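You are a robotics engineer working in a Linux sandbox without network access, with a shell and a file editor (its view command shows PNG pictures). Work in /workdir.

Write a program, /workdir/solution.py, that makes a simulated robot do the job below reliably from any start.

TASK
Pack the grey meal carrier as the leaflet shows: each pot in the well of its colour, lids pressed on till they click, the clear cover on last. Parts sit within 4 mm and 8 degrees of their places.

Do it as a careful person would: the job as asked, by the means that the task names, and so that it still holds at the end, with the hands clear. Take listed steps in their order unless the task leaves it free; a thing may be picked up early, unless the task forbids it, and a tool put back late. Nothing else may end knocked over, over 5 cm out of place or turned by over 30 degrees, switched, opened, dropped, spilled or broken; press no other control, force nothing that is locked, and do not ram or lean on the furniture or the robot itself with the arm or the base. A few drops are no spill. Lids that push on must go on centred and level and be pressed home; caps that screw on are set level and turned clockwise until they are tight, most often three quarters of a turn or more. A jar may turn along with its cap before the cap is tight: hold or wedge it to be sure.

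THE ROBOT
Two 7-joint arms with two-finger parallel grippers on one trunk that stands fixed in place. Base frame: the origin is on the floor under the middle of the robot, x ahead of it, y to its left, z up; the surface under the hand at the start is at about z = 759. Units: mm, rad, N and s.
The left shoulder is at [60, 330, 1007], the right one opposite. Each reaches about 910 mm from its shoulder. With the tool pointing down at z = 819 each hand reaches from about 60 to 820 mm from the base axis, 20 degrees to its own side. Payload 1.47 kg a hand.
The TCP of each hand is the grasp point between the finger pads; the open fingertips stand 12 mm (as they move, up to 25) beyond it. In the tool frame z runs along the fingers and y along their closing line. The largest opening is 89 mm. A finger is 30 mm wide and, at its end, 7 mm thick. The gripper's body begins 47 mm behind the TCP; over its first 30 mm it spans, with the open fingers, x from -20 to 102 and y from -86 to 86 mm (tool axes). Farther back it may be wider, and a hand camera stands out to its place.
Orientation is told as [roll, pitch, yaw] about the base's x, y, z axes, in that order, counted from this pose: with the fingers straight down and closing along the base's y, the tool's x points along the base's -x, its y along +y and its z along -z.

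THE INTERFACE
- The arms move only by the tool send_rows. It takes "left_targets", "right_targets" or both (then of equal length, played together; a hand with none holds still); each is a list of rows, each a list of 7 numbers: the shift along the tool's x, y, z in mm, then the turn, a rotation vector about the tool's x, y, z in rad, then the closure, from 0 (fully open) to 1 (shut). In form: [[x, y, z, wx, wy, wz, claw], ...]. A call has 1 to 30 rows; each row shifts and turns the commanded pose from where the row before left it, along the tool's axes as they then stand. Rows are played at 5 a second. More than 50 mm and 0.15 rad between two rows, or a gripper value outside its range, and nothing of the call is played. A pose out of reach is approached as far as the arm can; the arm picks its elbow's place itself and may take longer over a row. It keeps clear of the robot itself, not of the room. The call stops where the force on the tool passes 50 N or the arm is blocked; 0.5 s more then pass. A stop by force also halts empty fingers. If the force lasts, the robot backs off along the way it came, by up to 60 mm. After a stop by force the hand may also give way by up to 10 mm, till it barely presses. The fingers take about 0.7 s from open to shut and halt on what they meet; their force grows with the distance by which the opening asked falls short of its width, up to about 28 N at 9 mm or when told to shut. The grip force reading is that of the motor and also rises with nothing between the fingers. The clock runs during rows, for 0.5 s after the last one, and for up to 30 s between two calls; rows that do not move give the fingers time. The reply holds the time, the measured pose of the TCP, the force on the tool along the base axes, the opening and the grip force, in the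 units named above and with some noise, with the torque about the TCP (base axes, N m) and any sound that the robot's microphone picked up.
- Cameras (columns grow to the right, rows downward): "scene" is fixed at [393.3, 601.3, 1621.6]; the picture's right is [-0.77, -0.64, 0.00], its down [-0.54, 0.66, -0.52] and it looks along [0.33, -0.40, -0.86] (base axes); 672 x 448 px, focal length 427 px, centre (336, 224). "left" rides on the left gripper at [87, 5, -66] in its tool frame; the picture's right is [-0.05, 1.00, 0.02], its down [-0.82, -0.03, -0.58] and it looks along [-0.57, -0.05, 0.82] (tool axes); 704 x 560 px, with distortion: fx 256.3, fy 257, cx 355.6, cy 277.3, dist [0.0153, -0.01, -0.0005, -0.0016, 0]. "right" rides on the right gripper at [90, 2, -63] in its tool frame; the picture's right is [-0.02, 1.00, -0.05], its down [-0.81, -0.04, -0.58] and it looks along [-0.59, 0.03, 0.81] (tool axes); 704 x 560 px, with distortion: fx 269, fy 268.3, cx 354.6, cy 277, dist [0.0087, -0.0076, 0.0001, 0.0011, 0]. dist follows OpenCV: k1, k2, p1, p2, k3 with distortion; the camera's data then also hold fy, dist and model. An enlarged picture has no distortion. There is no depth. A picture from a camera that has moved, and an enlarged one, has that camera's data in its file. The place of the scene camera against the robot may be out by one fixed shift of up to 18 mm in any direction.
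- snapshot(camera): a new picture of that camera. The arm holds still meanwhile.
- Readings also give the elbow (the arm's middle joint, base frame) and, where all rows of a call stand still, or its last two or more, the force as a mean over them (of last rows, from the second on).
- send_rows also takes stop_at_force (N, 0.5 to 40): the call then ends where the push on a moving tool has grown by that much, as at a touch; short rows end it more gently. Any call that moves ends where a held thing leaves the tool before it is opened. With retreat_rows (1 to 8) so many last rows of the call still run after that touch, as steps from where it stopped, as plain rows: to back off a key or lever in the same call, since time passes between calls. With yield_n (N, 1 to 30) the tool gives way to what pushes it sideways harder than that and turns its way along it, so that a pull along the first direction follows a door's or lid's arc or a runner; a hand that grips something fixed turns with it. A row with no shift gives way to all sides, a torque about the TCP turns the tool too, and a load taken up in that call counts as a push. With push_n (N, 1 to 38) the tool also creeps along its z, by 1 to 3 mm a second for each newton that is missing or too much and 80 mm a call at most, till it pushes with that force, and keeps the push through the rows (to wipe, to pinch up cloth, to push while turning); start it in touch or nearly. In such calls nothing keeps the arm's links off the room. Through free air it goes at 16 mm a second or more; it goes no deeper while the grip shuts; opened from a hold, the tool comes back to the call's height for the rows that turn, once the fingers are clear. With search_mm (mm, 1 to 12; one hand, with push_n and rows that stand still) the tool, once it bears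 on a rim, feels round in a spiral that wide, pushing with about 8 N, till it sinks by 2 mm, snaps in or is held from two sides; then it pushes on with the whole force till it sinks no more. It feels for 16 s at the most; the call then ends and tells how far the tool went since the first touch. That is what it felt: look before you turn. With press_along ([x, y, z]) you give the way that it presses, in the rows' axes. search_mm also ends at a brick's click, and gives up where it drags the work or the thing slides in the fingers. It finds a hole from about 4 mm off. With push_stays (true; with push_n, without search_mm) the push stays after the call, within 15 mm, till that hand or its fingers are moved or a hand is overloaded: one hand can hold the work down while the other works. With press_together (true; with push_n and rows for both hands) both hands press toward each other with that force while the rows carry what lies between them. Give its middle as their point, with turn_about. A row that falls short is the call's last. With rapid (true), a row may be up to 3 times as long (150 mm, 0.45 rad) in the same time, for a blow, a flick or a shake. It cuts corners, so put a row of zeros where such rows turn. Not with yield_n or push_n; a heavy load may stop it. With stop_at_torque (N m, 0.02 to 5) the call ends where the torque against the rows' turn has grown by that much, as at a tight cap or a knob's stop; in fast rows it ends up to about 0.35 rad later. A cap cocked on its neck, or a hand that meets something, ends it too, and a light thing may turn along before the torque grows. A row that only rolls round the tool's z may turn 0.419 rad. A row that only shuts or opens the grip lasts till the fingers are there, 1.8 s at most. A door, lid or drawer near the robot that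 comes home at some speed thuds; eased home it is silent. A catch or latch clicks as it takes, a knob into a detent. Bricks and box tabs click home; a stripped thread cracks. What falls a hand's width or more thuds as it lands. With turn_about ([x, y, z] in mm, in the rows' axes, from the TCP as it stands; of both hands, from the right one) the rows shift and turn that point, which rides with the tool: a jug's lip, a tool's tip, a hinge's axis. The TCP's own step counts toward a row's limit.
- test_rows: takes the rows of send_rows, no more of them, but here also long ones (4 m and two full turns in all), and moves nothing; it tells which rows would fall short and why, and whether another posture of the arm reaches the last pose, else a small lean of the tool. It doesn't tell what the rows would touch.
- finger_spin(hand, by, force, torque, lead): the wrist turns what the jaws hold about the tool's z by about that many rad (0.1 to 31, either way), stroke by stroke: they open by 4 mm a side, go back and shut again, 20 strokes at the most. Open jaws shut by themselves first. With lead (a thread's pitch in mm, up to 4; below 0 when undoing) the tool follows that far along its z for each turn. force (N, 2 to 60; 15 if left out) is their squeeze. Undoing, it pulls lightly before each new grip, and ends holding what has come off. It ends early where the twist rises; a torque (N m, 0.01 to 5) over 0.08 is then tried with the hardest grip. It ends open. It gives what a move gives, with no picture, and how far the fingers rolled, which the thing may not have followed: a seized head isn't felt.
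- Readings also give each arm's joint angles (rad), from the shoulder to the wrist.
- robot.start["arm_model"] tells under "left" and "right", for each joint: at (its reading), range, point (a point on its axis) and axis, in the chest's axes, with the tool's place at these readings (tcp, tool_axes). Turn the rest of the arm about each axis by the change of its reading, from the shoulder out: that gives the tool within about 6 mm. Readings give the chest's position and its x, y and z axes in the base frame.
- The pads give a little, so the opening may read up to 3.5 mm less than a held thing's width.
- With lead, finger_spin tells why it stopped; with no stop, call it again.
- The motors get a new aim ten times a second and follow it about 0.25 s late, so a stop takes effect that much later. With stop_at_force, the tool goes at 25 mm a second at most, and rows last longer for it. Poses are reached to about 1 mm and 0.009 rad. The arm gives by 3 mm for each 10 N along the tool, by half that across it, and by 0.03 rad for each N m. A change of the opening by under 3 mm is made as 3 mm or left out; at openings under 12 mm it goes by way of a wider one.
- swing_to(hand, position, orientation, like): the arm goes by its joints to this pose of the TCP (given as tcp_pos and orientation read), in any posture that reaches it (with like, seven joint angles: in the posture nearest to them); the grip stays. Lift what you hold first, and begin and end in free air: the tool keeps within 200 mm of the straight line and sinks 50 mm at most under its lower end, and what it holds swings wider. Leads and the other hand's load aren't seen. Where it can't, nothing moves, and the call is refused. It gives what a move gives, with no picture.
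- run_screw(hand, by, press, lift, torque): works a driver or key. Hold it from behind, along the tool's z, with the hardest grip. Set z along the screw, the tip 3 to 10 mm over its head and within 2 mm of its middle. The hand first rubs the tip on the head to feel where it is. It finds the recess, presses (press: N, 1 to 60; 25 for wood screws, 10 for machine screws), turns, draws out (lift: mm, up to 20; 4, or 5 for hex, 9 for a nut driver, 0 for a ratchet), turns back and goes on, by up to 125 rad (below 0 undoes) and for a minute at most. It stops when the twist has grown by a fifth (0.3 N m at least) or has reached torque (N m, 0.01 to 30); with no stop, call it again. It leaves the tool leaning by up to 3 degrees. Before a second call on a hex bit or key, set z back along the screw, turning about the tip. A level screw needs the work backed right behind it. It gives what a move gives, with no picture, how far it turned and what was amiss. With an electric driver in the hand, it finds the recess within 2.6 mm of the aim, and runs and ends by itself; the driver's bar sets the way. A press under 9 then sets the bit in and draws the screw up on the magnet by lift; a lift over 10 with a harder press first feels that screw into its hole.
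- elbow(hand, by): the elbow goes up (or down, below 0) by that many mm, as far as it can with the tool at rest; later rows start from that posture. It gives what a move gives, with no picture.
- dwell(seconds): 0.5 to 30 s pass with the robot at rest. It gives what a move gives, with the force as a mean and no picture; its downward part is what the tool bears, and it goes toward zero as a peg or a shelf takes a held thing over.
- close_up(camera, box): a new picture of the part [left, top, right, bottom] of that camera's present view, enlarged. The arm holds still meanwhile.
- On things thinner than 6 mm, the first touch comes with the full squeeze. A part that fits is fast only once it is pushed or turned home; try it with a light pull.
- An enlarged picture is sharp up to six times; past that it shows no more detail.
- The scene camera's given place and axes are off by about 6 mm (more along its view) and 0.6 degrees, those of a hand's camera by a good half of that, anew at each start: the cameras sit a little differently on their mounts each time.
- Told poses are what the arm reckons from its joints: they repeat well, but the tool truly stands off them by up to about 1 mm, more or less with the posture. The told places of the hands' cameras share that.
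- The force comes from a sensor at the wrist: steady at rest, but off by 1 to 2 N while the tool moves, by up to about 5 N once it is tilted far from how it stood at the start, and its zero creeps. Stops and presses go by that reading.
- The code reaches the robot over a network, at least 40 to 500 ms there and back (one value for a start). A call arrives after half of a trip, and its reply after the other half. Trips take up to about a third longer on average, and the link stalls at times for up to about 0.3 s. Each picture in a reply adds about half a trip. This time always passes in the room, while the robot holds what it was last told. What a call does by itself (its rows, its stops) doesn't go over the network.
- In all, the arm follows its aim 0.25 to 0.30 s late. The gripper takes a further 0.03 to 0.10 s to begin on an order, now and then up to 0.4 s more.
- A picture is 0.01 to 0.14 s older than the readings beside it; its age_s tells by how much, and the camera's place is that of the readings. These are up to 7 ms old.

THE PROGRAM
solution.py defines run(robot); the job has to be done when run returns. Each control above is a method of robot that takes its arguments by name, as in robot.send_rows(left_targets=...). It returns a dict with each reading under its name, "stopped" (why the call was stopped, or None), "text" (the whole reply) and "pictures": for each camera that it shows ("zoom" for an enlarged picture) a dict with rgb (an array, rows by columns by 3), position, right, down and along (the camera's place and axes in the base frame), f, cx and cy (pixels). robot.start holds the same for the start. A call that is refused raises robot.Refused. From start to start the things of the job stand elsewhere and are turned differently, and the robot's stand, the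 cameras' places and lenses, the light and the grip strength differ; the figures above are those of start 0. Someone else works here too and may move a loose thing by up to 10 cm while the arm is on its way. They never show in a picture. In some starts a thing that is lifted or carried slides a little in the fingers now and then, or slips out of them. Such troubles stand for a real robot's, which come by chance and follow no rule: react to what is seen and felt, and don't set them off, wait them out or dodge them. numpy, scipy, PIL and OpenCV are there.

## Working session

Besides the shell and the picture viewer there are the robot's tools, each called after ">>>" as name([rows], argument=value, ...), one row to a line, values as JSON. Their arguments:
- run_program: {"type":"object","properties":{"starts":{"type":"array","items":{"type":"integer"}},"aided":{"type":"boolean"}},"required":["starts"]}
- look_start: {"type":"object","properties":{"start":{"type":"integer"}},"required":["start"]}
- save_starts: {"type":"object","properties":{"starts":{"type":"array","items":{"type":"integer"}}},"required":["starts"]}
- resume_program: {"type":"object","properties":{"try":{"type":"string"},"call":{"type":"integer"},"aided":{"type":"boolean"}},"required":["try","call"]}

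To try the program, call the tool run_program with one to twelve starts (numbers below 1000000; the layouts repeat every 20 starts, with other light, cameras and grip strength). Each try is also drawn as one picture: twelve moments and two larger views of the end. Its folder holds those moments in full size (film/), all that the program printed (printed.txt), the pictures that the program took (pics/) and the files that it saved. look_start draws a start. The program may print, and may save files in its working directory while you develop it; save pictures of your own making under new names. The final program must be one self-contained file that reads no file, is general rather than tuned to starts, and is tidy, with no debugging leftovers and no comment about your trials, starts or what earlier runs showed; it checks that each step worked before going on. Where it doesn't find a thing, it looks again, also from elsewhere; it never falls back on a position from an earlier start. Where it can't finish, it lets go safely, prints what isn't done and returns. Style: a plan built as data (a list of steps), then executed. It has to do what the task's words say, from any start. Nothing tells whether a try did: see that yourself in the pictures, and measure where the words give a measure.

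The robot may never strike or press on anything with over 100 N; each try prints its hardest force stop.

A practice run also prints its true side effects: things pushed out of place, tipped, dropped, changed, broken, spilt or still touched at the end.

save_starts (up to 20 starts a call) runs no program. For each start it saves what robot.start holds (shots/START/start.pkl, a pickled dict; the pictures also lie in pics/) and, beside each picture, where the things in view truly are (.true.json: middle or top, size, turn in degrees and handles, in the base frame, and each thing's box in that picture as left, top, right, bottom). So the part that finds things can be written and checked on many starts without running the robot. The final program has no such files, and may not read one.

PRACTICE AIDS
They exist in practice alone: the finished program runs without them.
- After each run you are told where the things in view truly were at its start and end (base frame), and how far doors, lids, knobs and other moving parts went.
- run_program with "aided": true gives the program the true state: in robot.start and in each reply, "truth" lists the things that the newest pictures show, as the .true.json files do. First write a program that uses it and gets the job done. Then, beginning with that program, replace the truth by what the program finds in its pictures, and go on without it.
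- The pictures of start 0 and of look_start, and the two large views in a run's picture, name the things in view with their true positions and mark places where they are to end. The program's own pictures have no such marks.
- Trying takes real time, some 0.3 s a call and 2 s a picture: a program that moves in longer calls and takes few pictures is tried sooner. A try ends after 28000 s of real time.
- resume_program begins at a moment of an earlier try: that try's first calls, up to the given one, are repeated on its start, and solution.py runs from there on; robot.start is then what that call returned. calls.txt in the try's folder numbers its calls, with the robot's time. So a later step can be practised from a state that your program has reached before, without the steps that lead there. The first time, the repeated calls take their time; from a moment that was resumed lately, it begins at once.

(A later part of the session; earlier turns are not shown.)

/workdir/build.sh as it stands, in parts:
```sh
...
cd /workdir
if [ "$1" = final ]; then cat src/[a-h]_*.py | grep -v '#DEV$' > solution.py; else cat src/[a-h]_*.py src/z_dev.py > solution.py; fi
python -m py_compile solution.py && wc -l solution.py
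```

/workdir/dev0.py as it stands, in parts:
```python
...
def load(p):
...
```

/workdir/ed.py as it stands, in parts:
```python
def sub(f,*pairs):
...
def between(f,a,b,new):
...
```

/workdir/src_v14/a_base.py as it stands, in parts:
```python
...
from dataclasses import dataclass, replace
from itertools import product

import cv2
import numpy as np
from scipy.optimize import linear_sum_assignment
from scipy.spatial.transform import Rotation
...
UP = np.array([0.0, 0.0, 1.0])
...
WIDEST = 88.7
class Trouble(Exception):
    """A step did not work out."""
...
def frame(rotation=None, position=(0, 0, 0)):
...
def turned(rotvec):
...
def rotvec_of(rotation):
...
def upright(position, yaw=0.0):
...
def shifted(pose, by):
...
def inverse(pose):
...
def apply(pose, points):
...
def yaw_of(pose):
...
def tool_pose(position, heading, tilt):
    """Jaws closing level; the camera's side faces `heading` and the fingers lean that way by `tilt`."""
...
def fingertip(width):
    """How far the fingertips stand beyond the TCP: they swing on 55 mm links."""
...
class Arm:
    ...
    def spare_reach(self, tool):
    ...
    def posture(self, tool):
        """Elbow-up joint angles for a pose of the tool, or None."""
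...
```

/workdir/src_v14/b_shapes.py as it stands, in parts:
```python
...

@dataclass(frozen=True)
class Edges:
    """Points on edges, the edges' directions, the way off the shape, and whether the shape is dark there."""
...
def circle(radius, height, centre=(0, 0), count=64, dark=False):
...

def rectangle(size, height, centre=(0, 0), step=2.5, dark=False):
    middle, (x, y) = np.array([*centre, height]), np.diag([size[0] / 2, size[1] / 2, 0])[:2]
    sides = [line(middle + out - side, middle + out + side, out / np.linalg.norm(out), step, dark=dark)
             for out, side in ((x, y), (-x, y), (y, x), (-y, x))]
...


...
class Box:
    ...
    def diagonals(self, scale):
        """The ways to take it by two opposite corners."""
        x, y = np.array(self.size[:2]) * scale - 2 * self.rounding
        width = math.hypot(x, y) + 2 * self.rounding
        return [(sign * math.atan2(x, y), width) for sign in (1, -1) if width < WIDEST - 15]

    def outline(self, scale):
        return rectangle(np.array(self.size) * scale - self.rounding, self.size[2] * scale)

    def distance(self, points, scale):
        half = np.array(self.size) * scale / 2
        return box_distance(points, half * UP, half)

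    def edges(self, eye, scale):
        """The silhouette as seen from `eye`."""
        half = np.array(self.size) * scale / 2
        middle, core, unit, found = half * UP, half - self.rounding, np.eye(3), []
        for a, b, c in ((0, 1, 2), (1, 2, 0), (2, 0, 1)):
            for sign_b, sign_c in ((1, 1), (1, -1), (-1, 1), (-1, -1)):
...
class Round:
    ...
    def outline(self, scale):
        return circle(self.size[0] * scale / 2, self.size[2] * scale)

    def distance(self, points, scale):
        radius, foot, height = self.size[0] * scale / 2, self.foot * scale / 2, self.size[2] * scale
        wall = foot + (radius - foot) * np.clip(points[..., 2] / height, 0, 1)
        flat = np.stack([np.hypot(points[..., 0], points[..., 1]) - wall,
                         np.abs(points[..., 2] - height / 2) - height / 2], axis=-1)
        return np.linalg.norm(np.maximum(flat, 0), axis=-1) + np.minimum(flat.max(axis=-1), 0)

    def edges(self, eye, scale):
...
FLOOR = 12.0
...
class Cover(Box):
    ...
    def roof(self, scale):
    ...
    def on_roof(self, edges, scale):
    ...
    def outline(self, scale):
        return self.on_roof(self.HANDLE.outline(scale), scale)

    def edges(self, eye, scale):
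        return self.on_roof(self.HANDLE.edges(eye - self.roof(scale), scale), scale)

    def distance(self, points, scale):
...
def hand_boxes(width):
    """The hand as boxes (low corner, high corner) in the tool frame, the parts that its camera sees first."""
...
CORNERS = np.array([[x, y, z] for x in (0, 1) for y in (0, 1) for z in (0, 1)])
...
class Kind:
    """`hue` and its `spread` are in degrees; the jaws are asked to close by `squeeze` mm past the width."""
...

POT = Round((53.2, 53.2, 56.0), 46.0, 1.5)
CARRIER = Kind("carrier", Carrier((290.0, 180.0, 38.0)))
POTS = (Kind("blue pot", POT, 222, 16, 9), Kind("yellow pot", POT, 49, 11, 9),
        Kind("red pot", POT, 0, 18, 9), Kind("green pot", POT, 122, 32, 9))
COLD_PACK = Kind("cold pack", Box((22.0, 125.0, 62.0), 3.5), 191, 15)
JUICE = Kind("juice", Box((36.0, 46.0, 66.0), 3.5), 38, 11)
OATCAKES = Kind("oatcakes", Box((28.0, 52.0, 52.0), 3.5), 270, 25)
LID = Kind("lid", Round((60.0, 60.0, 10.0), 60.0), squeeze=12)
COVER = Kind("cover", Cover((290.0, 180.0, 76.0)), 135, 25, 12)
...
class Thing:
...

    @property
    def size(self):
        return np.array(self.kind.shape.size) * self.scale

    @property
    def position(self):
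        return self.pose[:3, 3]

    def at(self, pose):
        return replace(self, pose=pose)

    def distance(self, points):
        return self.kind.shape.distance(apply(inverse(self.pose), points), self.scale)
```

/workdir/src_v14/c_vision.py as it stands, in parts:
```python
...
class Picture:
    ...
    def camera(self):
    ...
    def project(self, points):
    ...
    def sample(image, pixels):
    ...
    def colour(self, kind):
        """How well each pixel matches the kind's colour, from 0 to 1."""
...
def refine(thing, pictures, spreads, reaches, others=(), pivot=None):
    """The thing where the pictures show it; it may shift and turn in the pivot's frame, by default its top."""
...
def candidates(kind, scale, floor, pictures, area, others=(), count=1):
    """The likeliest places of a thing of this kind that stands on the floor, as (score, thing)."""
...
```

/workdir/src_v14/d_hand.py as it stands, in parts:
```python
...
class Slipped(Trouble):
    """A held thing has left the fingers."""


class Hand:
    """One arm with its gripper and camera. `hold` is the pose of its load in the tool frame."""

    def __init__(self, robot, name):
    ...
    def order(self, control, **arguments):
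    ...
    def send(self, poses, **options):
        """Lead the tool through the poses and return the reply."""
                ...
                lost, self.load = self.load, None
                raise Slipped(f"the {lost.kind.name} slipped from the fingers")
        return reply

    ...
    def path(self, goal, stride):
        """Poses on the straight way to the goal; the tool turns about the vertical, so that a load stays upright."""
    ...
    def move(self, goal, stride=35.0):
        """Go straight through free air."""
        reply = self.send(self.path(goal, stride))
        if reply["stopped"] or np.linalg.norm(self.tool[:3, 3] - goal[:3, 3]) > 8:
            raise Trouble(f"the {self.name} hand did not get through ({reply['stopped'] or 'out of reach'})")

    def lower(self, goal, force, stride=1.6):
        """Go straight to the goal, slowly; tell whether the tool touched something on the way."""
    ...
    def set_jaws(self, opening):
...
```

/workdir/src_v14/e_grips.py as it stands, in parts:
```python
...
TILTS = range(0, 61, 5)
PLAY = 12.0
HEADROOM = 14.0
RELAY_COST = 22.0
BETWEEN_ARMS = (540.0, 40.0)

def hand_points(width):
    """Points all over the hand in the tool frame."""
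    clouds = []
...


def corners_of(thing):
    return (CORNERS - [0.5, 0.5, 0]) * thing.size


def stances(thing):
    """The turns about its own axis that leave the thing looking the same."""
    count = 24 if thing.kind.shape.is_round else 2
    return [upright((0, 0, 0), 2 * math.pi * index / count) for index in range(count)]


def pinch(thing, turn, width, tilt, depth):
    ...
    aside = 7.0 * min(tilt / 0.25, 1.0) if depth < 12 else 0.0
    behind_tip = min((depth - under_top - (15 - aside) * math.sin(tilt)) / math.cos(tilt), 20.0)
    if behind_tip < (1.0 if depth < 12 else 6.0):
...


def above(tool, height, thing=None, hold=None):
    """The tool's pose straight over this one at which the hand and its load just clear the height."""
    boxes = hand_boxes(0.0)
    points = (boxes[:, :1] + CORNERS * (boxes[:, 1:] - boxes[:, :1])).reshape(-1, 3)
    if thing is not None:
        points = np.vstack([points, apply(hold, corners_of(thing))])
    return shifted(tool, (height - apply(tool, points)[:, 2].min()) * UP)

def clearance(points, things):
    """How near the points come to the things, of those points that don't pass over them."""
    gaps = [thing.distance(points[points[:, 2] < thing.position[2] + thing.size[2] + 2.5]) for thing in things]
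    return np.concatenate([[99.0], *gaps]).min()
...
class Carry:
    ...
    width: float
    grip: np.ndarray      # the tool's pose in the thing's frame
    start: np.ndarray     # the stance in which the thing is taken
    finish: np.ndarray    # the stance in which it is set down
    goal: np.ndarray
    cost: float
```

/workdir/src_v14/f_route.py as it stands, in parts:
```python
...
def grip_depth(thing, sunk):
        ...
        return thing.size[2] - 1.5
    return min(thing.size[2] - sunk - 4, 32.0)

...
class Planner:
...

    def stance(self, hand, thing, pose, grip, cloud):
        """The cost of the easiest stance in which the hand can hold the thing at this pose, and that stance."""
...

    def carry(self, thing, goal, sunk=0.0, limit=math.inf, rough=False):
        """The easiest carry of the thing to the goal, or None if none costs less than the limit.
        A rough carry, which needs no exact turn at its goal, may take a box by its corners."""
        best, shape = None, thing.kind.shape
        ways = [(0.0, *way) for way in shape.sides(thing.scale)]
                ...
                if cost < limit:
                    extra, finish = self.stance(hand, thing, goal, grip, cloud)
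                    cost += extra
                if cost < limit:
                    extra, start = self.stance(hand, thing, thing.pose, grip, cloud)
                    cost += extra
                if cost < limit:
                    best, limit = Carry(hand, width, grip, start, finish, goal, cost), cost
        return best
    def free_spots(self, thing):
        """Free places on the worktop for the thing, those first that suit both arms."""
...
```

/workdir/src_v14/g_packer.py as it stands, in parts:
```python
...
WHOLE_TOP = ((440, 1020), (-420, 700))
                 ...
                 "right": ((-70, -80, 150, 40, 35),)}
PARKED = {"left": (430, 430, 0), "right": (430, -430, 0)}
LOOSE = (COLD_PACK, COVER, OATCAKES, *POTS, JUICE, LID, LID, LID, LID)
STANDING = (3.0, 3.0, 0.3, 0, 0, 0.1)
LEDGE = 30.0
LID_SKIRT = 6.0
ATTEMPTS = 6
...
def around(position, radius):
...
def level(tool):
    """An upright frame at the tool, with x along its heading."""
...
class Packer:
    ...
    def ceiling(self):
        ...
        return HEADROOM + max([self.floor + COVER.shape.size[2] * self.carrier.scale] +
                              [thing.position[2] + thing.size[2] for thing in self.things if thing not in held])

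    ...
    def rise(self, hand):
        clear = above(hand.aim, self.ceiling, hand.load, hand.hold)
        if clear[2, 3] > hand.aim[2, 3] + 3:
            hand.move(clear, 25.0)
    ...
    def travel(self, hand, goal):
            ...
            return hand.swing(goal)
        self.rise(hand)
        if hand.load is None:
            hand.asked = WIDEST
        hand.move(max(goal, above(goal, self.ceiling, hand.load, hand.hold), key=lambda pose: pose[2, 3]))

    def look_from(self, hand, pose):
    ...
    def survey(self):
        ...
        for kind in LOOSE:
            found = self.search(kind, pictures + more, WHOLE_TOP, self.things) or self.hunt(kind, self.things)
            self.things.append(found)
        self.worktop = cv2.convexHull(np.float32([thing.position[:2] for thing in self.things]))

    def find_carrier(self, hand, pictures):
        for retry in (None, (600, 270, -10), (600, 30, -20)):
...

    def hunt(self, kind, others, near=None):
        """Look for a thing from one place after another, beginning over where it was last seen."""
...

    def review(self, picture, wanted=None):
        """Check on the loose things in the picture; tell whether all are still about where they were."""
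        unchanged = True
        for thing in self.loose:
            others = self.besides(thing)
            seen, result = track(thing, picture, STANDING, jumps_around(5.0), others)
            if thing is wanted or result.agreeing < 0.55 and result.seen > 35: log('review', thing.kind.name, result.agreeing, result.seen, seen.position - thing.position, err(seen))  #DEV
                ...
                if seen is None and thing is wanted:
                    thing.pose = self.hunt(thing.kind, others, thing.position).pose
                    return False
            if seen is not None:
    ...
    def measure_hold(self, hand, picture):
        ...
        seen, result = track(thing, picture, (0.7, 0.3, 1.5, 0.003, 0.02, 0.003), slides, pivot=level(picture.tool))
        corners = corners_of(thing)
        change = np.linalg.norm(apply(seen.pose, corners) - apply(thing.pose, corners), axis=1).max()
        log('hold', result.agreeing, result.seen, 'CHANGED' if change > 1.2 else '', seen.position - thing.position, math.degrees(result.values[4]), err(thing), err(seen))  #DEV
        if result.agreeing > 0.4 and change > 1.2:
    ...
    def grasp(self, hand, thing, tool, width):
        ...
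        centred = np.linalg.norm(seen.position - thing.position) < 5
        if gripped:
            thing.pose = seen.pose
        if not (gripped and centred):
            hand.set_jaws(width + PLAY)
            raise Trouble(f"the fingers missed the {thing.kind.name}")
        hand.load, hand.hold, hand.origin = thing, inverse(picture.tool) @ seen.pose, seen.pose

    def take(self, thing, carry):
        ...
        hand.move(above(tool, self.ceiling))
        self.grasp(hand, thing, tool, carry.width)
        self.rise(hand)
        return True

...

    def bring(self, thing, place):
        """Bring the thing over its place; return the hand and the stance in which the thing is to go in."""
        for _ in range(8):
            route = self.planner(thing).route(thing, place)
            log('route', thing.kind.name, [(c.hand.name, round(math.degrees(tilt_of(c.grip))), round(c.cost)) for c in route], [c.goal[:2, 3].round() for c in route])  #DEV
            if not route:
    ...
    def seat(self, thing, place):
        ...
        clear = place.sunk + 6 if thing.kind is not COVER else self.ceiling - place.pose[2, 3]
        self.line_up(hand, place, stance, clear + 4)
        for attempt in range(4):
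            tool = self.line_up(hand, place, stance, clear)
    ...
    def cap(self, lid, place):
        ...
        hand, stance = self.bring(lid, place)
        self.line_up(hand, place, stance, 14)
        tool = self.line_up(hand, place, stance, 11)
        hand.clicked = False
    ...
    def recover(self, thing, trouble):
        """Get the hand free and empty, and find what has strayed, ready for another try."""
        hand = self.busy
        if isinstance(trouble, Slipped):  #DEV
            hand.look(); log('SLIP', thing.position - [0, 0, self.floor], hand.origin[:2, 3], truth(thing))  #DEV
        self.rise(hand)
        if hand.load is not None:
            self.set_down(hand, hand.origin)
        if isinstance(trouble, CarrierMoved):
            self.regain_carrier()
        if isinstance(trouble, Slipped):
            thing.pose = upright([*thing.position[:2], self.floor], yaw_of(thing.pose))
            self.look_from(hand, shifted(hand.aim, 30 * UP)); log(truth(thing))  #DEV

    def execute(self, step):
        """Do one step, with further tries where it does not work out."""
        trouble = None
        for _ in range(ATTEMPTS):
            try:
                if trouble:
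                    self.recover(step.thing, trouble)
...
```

View /workdir/tmp/a.png

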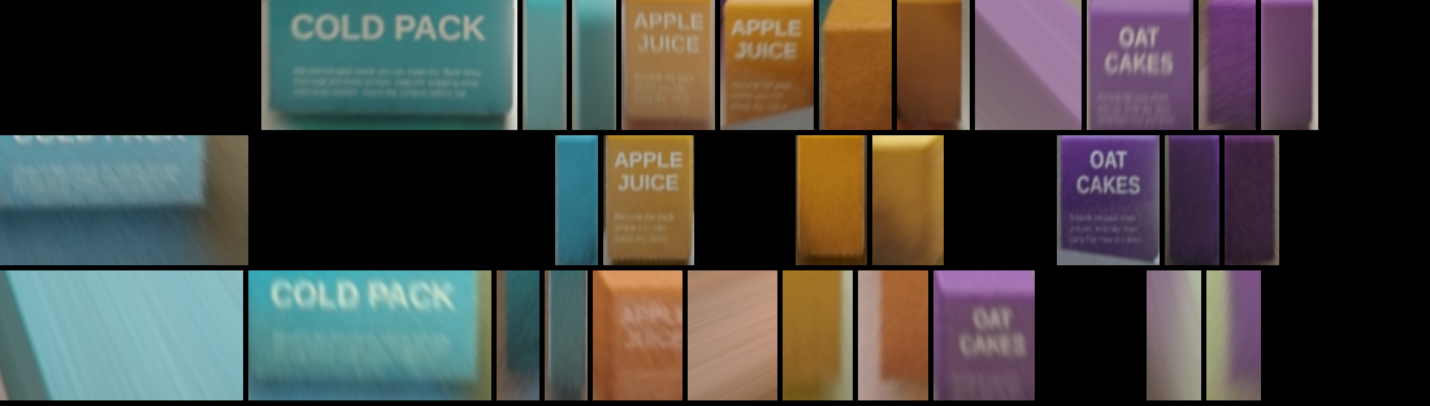

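```bash
cd /workdir && export OMP_NUM_THREADS=1 && python - <<'E'
from ed import *
sub('b_shapes.py','''    def outline(self, scale):
        return rectangle(np.array(self.size) * scale - self.rounding, self.size[2] * scale)
''','''    def outline(self, scale):
        return rectangle(np.array(self.size) * scale - self.rounding, self.size[2] * scale)

    def shell(self, scale):
        """Points round the foot, the waist and the top."""
        size = np.array(self.size) * scale
        return np.vstack([rectangle(size, share * size[2], step=12.0, trim=0.0).points for share in (0, 0.5, 1)])

    def handle(self, scale):
        """The part by which it is seen and taken, and where that part's foot is."""
        return self, np.zeros(3)
''','''        x, y = np.array(self.size[:2]) * scale - 2 * self.rounding
        width = math.hypot(x, y) + 2 * self.rounding
''','''        x, y = np.array(self.size[:2]) * scale
        width = math.hypot(x, y)
''','def rectangle(size, height, centre=(0, 0), step=2.5, dark=False):','def rectangle(size, height, centre=(0, 0), step=2.5, trim=2.0, dark=False):',
'out / np.linalg.norm(out), step, dark=dark)','out / np.linalg.norm(out), step, trim, dark)',
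'''        return circle(self.size[0] * scale / 2, self.size[2] * scale)
''','''        return circle(self.size[0] * scale / 2, self.size[2] * scale)

    def shell(self, scale):
        return scale * np.vstack([circle((self.foot + share * (self.size[0] - self.foot)) / 2, share * self.size[2],
                                         count=16).points for share in (0, 0.5, 1)])

    def handle(self, scale):
        return self, np.zeros(3)
''','''        return self.on_roof(self.HANDLE.outline(scale), scale)
''','''        return self.on_roof(self.HANDLE.outline(scale), scale)

    def handle(self, scale):
        return self.HANDLE, self.roof(scale)
''','56.0), 46.0, 1.5)','56.0), 45.4, 1.5)',
'''    def at(self, pose):
        return replace(self, pose=pose)
''','''    @property
    def middle(self):
        return apply(self.pose, self.size * UP / 2)

    @property
    def shell(self):
        return apply(self.pose, self.kind.shape.shell(self.scale))

    @property
    def top(self):
        return self.shell[:, 2].max()

    @property
    def is_upright(self):
        return self.pose[2, 2] > math.cos(0.09)

    def at(self, pose):
        return replace(self, pose=pose)
''','''    def shell(self, scale):
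        """Points round''','''    @cache
    def shell(self, scale):
        """Points round''','''    def shell(self, scale):
        return scale *''','''    @cache
    def shell(self, scale):
        return scale *''')
sub('a_base.py','from itertools import product\n','from functools import cache\nfrom itertools import product\n','from scipy.optimize','from scipy.ndimage import maximum_filter1d, uniform_filter\nfrom scipy.optimize')
open('src/c_vision.py','a').write('''

# ---------------------------------------------------------------- things that have fallen over

def attitudes(shape):
    """Turns in which the shape can lie or lean with one of its axes level."""
    rolls = np.radians(np.arange(0, 360 if shape.is_round else 180, 22.5))
    bases = [np.eye(3)] if shape.is_round else [np.roll(np.eye(3), shift, axis=0) for shift in range(3)]
    return [turned(yaw * UP) @ turned([0, roll, 0]) @ base
            for yaw, roll, base in product(np.radians(range(0, 180, 15)), rolls, bases)
            if not (shape.is_round and yaw and abs(math.sin(roll)) < 0.1)]


def fallen_candidates(thing, floor, pictures, area, others, count=10, cell=4.0):
    """The likeliest poses of a thing that may lie in any way: it has to fit where all pictures show its colour."""
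    marks = [np.arange(low, high, cell) for low, high in (*area, (floor, floor + 140))]
    grid = np.stack(np.meshgrid(*marks, indexing="ij"), axis=-1)
    shown = [picture.sample(np.where(picture.free > 1, picture.colour(thing.kind), np.float32(0.4)),
                            picture.project(grid)) for picture in pictures]
    filled = np.prod(0.1 + 0.9 * np.array(shown), axis=0) ** (1 / len(pictures))
    for other in others:
        if not (thing.kind is COVER or other.kind is COVER):
            filled[other.distance(grid) < (-1 if other.kind is CARRIER else 3)] *= 0.4
    part, foot = thing.kind.shape.handle(thing.scale)
    size = np.array(part.size) * thing.scale
    bulk = uniform_filter(filled, max(int(size.min() / cell), 3), mode="constant")
    middles = grid.reshape(-1, 3)[np.argsort(-bulk.ravel())[:1500:2]]
    probes, padded, found = 0.9 * (part.shell(thing.scale) - size * UP / 2), np.pad(filled, 1), []
    for rotation in attitudes(part):
        cells = np.round((middles[:, None] + probes @ rotation.T - grid[0, 0, 0]) / cell).astype(int) + 1
        scores = padded[tuple(np.clip(cells, 0, np.array(padded.shape) - 1).T)].mean(axis=0)
        middle = middles[scores >= scores.max() - 0.01].mean(axis=0)
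        found.append((scores.max(), thing.at(frame(rotation, middle - rotation @ (foot + size * UP / 2)))))
    return sorted(found, key=lambda pair: -pair[0])[:count]


def title_up(thing, pictures):
    """Of the poses in which a packet has this outline, the one with its white title in the upper half."""
    y, z = np.meshgrid(np.linspace(-0.32, 0.32, 30), np.linspace(0.56, 0.86, 16))
    middle = frame(None, thing.size * UP / 2)

    def boldness(pose):
        total = 0.0
        for picture in pictures:
            eye = apply(inverse(pose @ middle), picture.camera[:3, 3])
            band = np.stack([np.full_like(y, math.copysign(0.5, eye[0])), y, z], axis=-1) * thing.size
            pixels = picture.project(apply(pose, band))
            facing = (abs(eye[0]) - thing.size[0] / 2) / np.linalg.norm(eye)
            if facing > 0.15 and picture.sample(picture.free, pixels).min() > 1:
                total += facing * picture.sample(picture.rgb, pixels).min(axis=-1).std()
        return total

    quarters = range(4) if thing.size[1] == thing.size[2] else (0, 2)
    turns = [middle @ frame(turned([quarter * math.pi / 2, 0, 0])) @ inverse(middle) for quarter in quarters]
    return max((thing.pose @ turn for turn in turns), key=boldness)
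''')
sub('e_grips.py','''def corners_of(thing):
    return (CORNERS - [0.5, 0.5, 0]) * thing.size


''','''def hand_corners(width):
    boxes = hand_boxes(width)
    return (boxes[:, :1] + CORNERS * (boxes[:, 1:] - boxes[:, :1])).reshape(-1, 3)


''','/ math.cos(tilt), 20.0)','/ math.cos(tilt), 28.0)','''    boxes = hand_boxes(0.0)
    points = (boxes[:, :1] + CORNERS * (boxes[:, 1:] - boxes[:, :1])).reshape(-1, 3)
''','''    points = hand_corners(0.0)
''','apply(hold, corners_of(thing))','thing.at(hold).shell','thing.position[2] + thing.size[2] + 2.5','thing.top + 2.5',
'def hand_points(width):','@cache\ndef hand_points(width):','def hand_corners(width):','@cache\ndef hand_corners(width):',
'''def above(tool, height''','''def free_pinches(thing):
    """The ways to pinch the thing from any side, as (cost, width, the tool's pose in the thing's frame)."""
    part, foot = thing.kind.shape.handle(thing.scale)
    half, unit = np.array(part.size) * thing.scale / 2, np.eye(3)
    pad = np.array(list(product(np.linspace(-13, 13, 7), [0.0], np.linspace(-34, -2, 9))))
    for across in ((1,) if part.is_round else np.flatnonzero(2 * half < WIDEST - 15)):
        width = 2 * half[across]
        for angle, sign in product(np.radians(range(0, 360, 10)), (1, -1)):
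            y, z = sign * unit[across], turned(angle * unit[across]) @ unit[across - 1]
            axes = np.column_stack([np.cross(y, z), y, z])
            broad, _, long = half @ np.abs(axes)
            for aside, depth in product(np.arange(-48, 49, 8.0), np.arange(8, 60, 4.0)):
                tip = axes @ [aside, 0, depth - long]
                touching = pad @ axes.T + tip
                touching = touching[np.all(np.abs(touching) < half, axis=1)]
                if abs(aside) < broad and len(touching) >= 12:
                    lever = touching.mean(axis=0)
                    if not part.is_round or touching[:, 0].min() < -3 and touching[:, 0].max() > 3:
                        cost = 400 / len(touching) + np.linalg.norm(lever) / 4
                        yield cost, width, frame(axes, foot + half * UP + tip - fingertip(width) * z)


def above(tool, height''','''@dataclass
class Carry:''','''class Relief:
    """How high things stand on the worktop, with a margin round each."""
    CELL, MARGIN, ORIGIN = 4.0, 16.0, np.array([0.0, -900.0])

    def __init__(self, things, floor):
        self.heights = np.full((450, 300), floor, np.float32)
        for thing in sorted(things, key=lambda thing: thing.top):
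            cv2.fillConvexPoly(self.heights, cv2.convexHull(self.cells(thing.shell)), thing.top)
        reach = 2 * round(self.MARGIN / self.CELL) + 1
        self.heights = cv2.dilate(self.heights, cv2.getStructuringElement(cv2.MORPH_ELLIPSE, (reach, reach)))

    def cells(self, points):
        cells = np.round((points[:, :2] - self.ORIGIN) / self.CELL)
        return np.clip(cells, 0, np.array(self.heights.shape[::-1]) - 1).astype(np.int32)

    def lift(self, points):
        """How far the points have to be raised to pass over everything."""
        return (self.heights[tuple(self.cells(points).T[::-1])] + HEADROOM - points[:, 2]).max()

    def over(self, poses, points):
        """The tool's poses, each at the height at which its points clear what comes, with gentle slopes between."""
        heights = maximum_filter1d([pose[2, 3] + self.lift(apply(pose, points)) for pose in poses], 3)
        apart = np.abs(np.subtract.outer(np.arange(len(poses)), np.arange(len(poses))))
        heights = (heights - 25.0 * apart).max(axis=1)
        return [shifted(pose, (height - pose[2, 3]) * UP) for pose, height in zip(poses, heights)]


@dataclass
class Carry:''','HEADROOM = 14.0','HEADROOM = 13.0')
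between('f_route.py','    def stance(self','    def carry(self','''    def stance(self, hand, thing, poses, grip, cloud):
        """Of the thing's poses, the one in which the hand holds it most easily, as (cost, index)."""
        near = [other for other in self.others if other.distance(thing.at(poses[0]).middle) < 190]
        options = []
        for index, pose in enumerate(poses):
            tool = pose @ grip
            spin = abs(hand.spin(tool))
            if spin < 2.0:
                spare = min(hand.arm.spare_reach(at) for at in (tool, above(tool, self.ceiling, thing, inverse(grip))))
                if spare > 4:
                    options.append((4 * spin ** 2 + max(30 - spare, 0) ** 2 / 40, index))
        choice = math.inf, 0
        for cost, index in sorted(options):
            if cost < choice[0]:
                room = clearance(apply(poses[index] @ grip, cloud), near)
                if room > 3.0:
                    choice = min(choice, (cost + max(14 - room, 0) ** 2 / 4, index))
        return choice

''')
sub('f_route.py','best, shape = None, thing.kind.shape','best, shape, turns = None, thing.kind.shape, stances(thing)',
'self.stance(hand, thing, goal, grip, cloud)','self.stance(hand, thing, goal @ turns, grip, cloud)','self.stance(hand, thing, thing.pose, grip, cloud)','self.stance(hand, thing, thing.pose @ turns, grip, cloud)',
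'Carry(hand, width, grip, start, finish, goal, cost)','Carry(hand, width, grip, goal, cost, turns[start], turns[finish])','sunk - 4, 32.0)','sunk - 4, 34.0)')
sub('e_grips.py','return [upright((0, 0, 0), 2 * math.pi * index / count) for index in range(count)]','return np.array([upright((0, 0, 0), 2 * math.pi * index / count) for index in range(count)])')
between('e_grips.py','    grip: np.ndarray      #',None,'''    grip: np.ndarray            # the tool's pose in the thing's frame
    goal: np.ndarray
    cost: float
    start: np.ndarray = None    # the stance in which the thing is taken
    finish: np.ndarray = None   # the stance in which it is set down
''')
open('src/f_route.py','a').write('''
    def righting(self, thing):
        """A carry that stands a fallen thing up on a free spot, or else lays it there on a side that helps."""
        rests = [[np.eye(3)]]
        if thing.kind in PACKETS:
            sides = [np.array([1.0, 0, 0])] + ([np.array([0, 1.0, 0])] if thing.size[1] < WIDEST - 15 else [])
            rests.append([turned(sign * math.pi / 2 * axis) for axis in sides for sign in (1, -1)])
        pinches = list(free_pinches(thing))
        for rotations in rests:
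            options = []
            for rotation in rotations:
                body = thing.at(frame(rotation))
                rest = frame(rotation, [*-body.middle[:2], -body.shell[:, 2].min()])
                for cost, width, grip in pinches:
                    start, end = shifted(thing.pose @ grip, -self.floor * UP), rest @ grip
                    if min(-start[2, 2], -end[2, 2]) > 0.45 and abs(end[2, 1]) < 0.1:
                        corners = np.vstack([hand_corners(width), hand_corners(width + PLAY)])
                        if min(apply(tool, corners)[:, 2].min() for tool in (start, end)) > 3:
                            options.append((cost + 15 * (2 + start[2, 2] + end[2, 2]), width, grip, rest))
            carry = self.first_righting(thing, sorted(options, key=lambda option: option[0]))
            if carry:
                return carry
        return None

    def first_righting(self, thing, options):
        """The best of the first few options that an arm can carry out."""
        spots, found = self.free_spots(thing)[:4], []
        for (cost, width, grip, rest), hand in product(options, self.hands):
            cloud = hand_points(width + PLAY)
            cost += self.stance(hand, thing, [thing.pose], grip, np.vstack([cloud, cloud - RUN_UP * UP]))[0]
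            if cost == math.inf or hand.arm.posture(thing.pose @ grip) is None:
                continue
            for spot in spots:
                goals = [upright(spot, yaw) @ rest for yaw in np.radians(range(0, 360, 20))]
                extra, index = self.stance(hand, thing, goals, grip, cloud)
                if extra < math.inf and hand.arm.posture(goals[index] @ grip) is not None:
                    found.append(Carry(hand, width, grip, goals[index], cost + extra))
                    break
            if len(found) == 20:
                break
        return min(found, key=lambda carry: carry.cost, default=None)
''')
sub('e_grips.py','PLAY = 12.0\n','PLAY = 12.0\nRUN_UP = 35.0\n')
sub('b_shapes.py','LID = Kind(','PACKETS = (COLD_PACK, JUICE, OATCAKES)\nLID = Kind(')
sub('d_hand.py','''        """Go straight through free air."""
        reply = self.send(self.path(goal, stride))
        if reply["stopped"] or np.linalg.norm(self.tool[:3, 3] - goal[:3, 3]) > 8:''','''        self.follow(self.path(goal, stride))

    def follow(self, poses):
        """Go through poses in free air."""
        reply = self.send(poses)
        if reply["stopped"] or np.linalg.norm(self.tool[:3, 3] - poses[-1][:3, 3]) > 8:''')
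sub('g_packer.py','[thing.position[2] + thing.size[2] for thing in self.things if thing not in held]','[thing.top for thing in self.things if thing not in held]',
'''        clear = above(hand.aim, self.ceiling, hand.load, hand.hold)
''','''        clear = above(hand.aim, self.ceiling)
''','''        self.rise(hand)
        if hand.load is None:
            hand.asked = WIDEST
        hand.move(max(goal, above(goal, self.ceiling, hand.load, hand.hold), key=lambda pose: pose[2, 3]))
''','''        if hand.load is not None:
            return self.convey(hand, goal)
        self.rise(hand)
        hand.asked = WIDEST
        hand.move(max(goal, above(goal, self.ceiling), key=lambda pose: pose[2, 3]))

    def convey(self, hand, goal):
        """Lift the load and carry it to just above the goal, no higher than the things on the way call for."""
        points = np.vstack([hand_points(hand.width), hand.load.at(hand.hold).shell])
        way = [hand.aim] + hand.path(shifted(goal, (hand.aim[2, 3] - goal[2, 3]) * UP), 22.0)
        way = Relief(self.besides(hand.load), self.floor).over(way, points)
        hand.move(way[0], 15.0)
        hand.follow(way[1:])
''','''        corners = corners_of(thing)
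        change = np.linalg.norm(apply(seen.pose, corners) - apply(thing.pose, corners), axis=1).max()
''','''        change = np.linalg.norm(seen.shell - thing.shell, axis=1).max()
''','''        self.grasp(hand, thing, tool, carry.width)
        self.rise(hand)
''','''        self.grasp(hand, thing, tool, carry.width)
''','''        if gripped:
            thing.pose = seen.pose
''','''        if gripped and (result.agreeing > 0.75 or not centred):
            thing.pose = seen.pose
''','inverse(picture.tool) @ seen.pose, seen.pose\n','inverse(picture.tool) @ thing.pose, thing.pose\n',
'''        self.line_up(hand, place, stance, clear + 4)
''','','''        self.line_up(hand, place, stance, 14)
''','',
'''            route = self.planner(thing).route(thing, place)
''','''            if not thing.is_upright:
                self.stand_up(thing)
                continue
            route = self.planner(thing).route(thing, place)
''','''    def bring(self, thing, place):''','''    def stand_up(self, thing):
        """Take up a thing that has fallen over and set it down upright, or a turn nearer to that."""
        carry = self.planner(thing).righting(thing)
        log('RIGHTING', carry and (carry.hand.name, carry.width, carry.cost, (thing.pose @ carry.grip)[2, :3].round(2), (carry.goal @ carry.grip)[2, :3].round(2), carry.goal[2, :3].round()))  #DEV
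        if carry is None:
            raise Trouble(f"no hand can get at the fallen {thing.kind.name}")
        hand, tool = carry.hand, thing.pose @ carry.grip
        run_up = tool @ frame(None, -RUN_UP * UP)
        self.travel(hand, run_up)
        hand.set_jaws(carry.width + PLAY)
        if hand.lower(run_up, 7.0, 4.0):
            raise Trouble(f"the hand met something on its way down to the {thing.kind.name}")
        self.grasp(hand, thing, tool, carry.width)
        self.set_down(hand, carry.goal)
        self.hunt(thing)

    def bring(self, thing, place):''',
'''                    thing.pose = self.hunt(thing.kind, others, thing.position).pose
''','''                    self.hunt(thing)
''','''        for thing in self.loose:
            others = self.besides(thing)
''','''        for thing in [thing for thing in self.loose if thing.is_upright]:
            others = self.besides(thing)
''','''            found = self.search(kind, pictures + more, WHOLE_TOP, self.things) or self.hunt(kind, self.things)
            self.things.append(found)
''','''            found = self.search(kind, pictures + more, WHOLE_TOP, self.things)
            self.things.append(found or Thing(kind, upright([*HAUNTS[0], self.floor]), self.carrier.scale))
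            if not found:
                self.hunt(self.things[-1])
''','PARKED =','HAUNTS = ((580, -120), (800, -130), (560, 130), (800, 120), (580, 380), (780, 400))\nPARKED =',
'STANDING = (3.0, 3.0, 0.3, 0, 0, 0.1)\n','STANDING = (3.0, 3.0, 0.3, 0, 0, 0.1)\nLYING = (5.0, 5.0, 5.0, 0.2, 0.2, 0.2)\n')
between('g_packer.py','    def hunt(self','    def review(self','''    def look_around(self, spot):
        """Pictures of a spot on the worktop from three sides."""
        hand = self.hands[0 if spot[1] > 0 else 1]
        bearing, pictures = hand.arm.bearing(spot), []
        for back, aside, turn in ((135, 0, 0), (45, 95, -0.6), (45, -95, 0.6)):
            position = np.array([*spot[:2], self.floor + 130]) + turned(bearing * UP) @ [-back, aside, 0]
            view = tool_pose(position, bearing + turn, 0.6)
            while hand.arm.spare_reach(view) < 20:
                view = shifted(view, turned(bearing * UP) @ [-10, 0, 0])
            pictures.append(self.look_from(hand, view))
        return pictures

    def make_out(self, thing, pictures, area):
        """The thing's pose in the area, however it lies and on whatever, or None."""
        others, kind, found = self.besides(thing), thing.kind, []
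        levels = (0, FLOOR, CARRIER.shape.size[2]) + ((FLOOR + POT.size[2],) if kind in (LID, COVER) else ())
        guesses = fallen_candidates(thing, self.floor, pictures, area, others)
        for height in levels:
            guesses += candidates(kind, thing.scale, self.floor + height * thing.scale, pictures, area, others, 2)
        for _, guess in guesses:
            seen, result = refine(guess, pictures, LYING, (12, 9, 6, 4, 3, 2, 2), others, frame(None, guess.middle))
            apart = all(np.linalg.norm(other.middle - seen.middle) > 8 for other in others)
            if apart and result.seen > 60 and seen.shell[:, 2].min() > self.floor - 6:
                found.append((result.agreeing, seen))
        agreeing, seen = max(found, key=lambda pair: pair[0], default=(0, None))
        log('make_out', kind.name, np.sort([pair[0] for pair in found])[::-1][:6] * 10, seen and (seen.middle.round(), round(seen.shell[:, 2].min() - self.floor, 1), round(math.degrees(math.acos(min(seen.pose[2, 2], 1)))), err(seen)))  #DEV
        if agreeing < 0.6:
            return None
        pose = title_up(seen, pictures) if kind in PACKETS else seen.pose
        if thing.at(pose).is_upright:
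            return upright(pose[:3, 3], yaw_of(pose))
        if kind.shape.is_round:
            return pose @ upright((0, 0, 0), math.atan2(pose[2, 1], pose[2, 0]))
        return pose

    def hunt(self, thing):
        """Look for a thing from one place after another, beginning where it was last seen."""
        last = thing.middle[:2]
        for spot in [last] + sorted(HAUNTS, key=lambda haunt: np.linalg.norm(haunt - last)):
            pose = self.make_out(thing, self.look_around(spot), around(spot, 170))
            if pose is not None:
                thing.pose = pose
                return
        raise Trouble(f"the {thing.kind.name} was not found")

''')
between('g_packer.py','        hand = self.busy\n        if isinstance(trouble, Slipped):','    def execute(','''        hand = self.busy
        if hand.load is not None:
            self.set_down(hand, hand.origin)
        if isinstance(trouble, CarrierMoved):
            self.regain_carrier()
        elif isinstance(trouble, Slipped):
            log('SLIP', trouble.thing.position - [0, 0, self.floor], hand.origin[:2, 3])  #DEV
            self.hunt(trouble.thing)
        else:
            self.hunt(thing)

''')
sub('d_hand.py','''    """A held thing has left the fingers."""
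''','''    """A held thing has left the fingers."""

    def __init__(self, thing):
        super().__init__(f"the {thing.kind.name} slipped from the fingers")
        self.thing = thing
''','raise Slipped(f"the {lost.kind.name} slipped from the fingers")','raise Slipped(lost)')
open('src/z_dev.py','a').write('''
DROP = float('DROPRATE')
if DROP:
    _follow, DROPPED = Hand.follow, set()
    def follow(self, poses):
        global RNG
        RNG = globals().get('RNG') or np.random.default_rng(int(time.time()))
        t = self.load
        if t is not None and len(poses) > 4 and id(t) not in DROPPED:
            DROPPED.add(id(t))
            if RNG.random() < DROP:
                k = int(RNG.integers(1, len(poses) - 1)); up = RNG.uniform(0, 25); self.load = None
                w = self.asked; rows = []
                for i, pose in enumerate(poses[:k + 2]):
                    pose = shifted(pose, up * min(1, (i + 1) / 2) * UP); step, self.aim = inverse(self.aim) @ pose, pose
                    rows.append([*step[:3, 3].tolist(), *rotvec_of(step[:3, :3]).tolist(), float(1 - (w if i < k else self.width + 5) / WIDEST)])
                self.order(self.robot.send_rows, **{self.name + "_targets": rows}); self.asked = self.width; self.aim = self.tool
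                t.pose = self.tool @ self.hold; log('TESTDROP', k, len(poses))
                raise Slipped(t)
        _follow(self, poses)
    Hand.follow = follow
''')
E
sed -i 's#cat src/\[a-h\]_\*.py src/z_dev.py > solution.py#cat src/[a-h]_*.py src/z_dev.py | sed "s/DROPRATE/${DROP:-0}/" > solution.py#' build.sh; cat build.sh; DROP=0.6 ./build.sh
cat > t21.py <<'E'
from t12 import *
P=world(8)
for kind,rot,pos in ((COLD_PACK,[0,.8,0],[535,324,8]),(COLD_PACK,[0,1.5708,0],[490,324,11]),(COLD_PACK,[1.5708,0,0],[500,324,60]),(JUICE,[0,1.5708,0],[760,-160,18]),(OATCAKES,[0,-1.5708,0],[760,-160,14]),(POTS[0],[0,1.5708,0],[600,-160,25]),(LID,[0,-.6,0],[545,250,17]),(COVER,[0,.2,0],[620,450,30]),(JUICE,[3.1416,0,0],[600,-160,64])):
    t=[t for t in P.things if t.kind is kind][0]; old=t.pose; t.pose=frame(turned(rot),np.array(pos)+P.floor*UP); t0=time.time()
    c=P.planner(t).righting(t); print(kind.name,'low %.1f'%(t.shell[:,2].min()-P.floor),c and (c.hand.name,round(c.width),round(c.cost),(t.pose@c.grip)[2,:3].round(2),(c.goal@c.grip)[2,:3].round(2),c.goal[2,:3].round(),c.goal[:2,3].round()),'%.1fs'%(time.time()-t0)); t.pose=old
E
python t21.py
```

```text
#!/bin/bash
cd /workdir
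if [ "$1" = final ]; then cat src/[a-h]_*.py | grep -v '#DEV$' > solution.py; else cat src/[a-h]_*.py src/z_dev.py | sed "s/DROPRATE/${DROP:-0}/" > solution.py; fi
python -m py_compile solution.py && wc -l solution.py
1822 solution.py
cold pack low 0.4 None 2.1s
cold pack low 0.4 None 0.7s
cold pack low -0.1 ('left', 21, 34, array([-0.64,  0.  , -0.77]), array([ 0.77,  0.  , -0.64]), array([0., 0., 1.]), array([780., -40.])) 1.4s
juice low 0.7 ('right', 44, 14, array([ 0.34,  0.  , -0.94]), array([ 0.34,  0.  , -0.94]), array([-1.,  0.,  0.]), array([749., -67.])) 1.3s
oatcakes low 0.5 ('right', 50, 25, array([ 0.34,  0.  , -0.94]), array([ 0.34, -0.  , -0.94]), array([1., 0., 0.]), array([784., -56.])) 1.7s
blue pot low -0.6 None 0.2s
lid low 0.7 None 0.2s
cover low 2.3 None 2.0s
juice low 0.5 ('right', 35, 37, array([-0.77,  0.  , -0.64]), array([ 0.64,  0.  , -0.77]), array([0., 1., 0.]), array([784., -25.])) 2.1s
```

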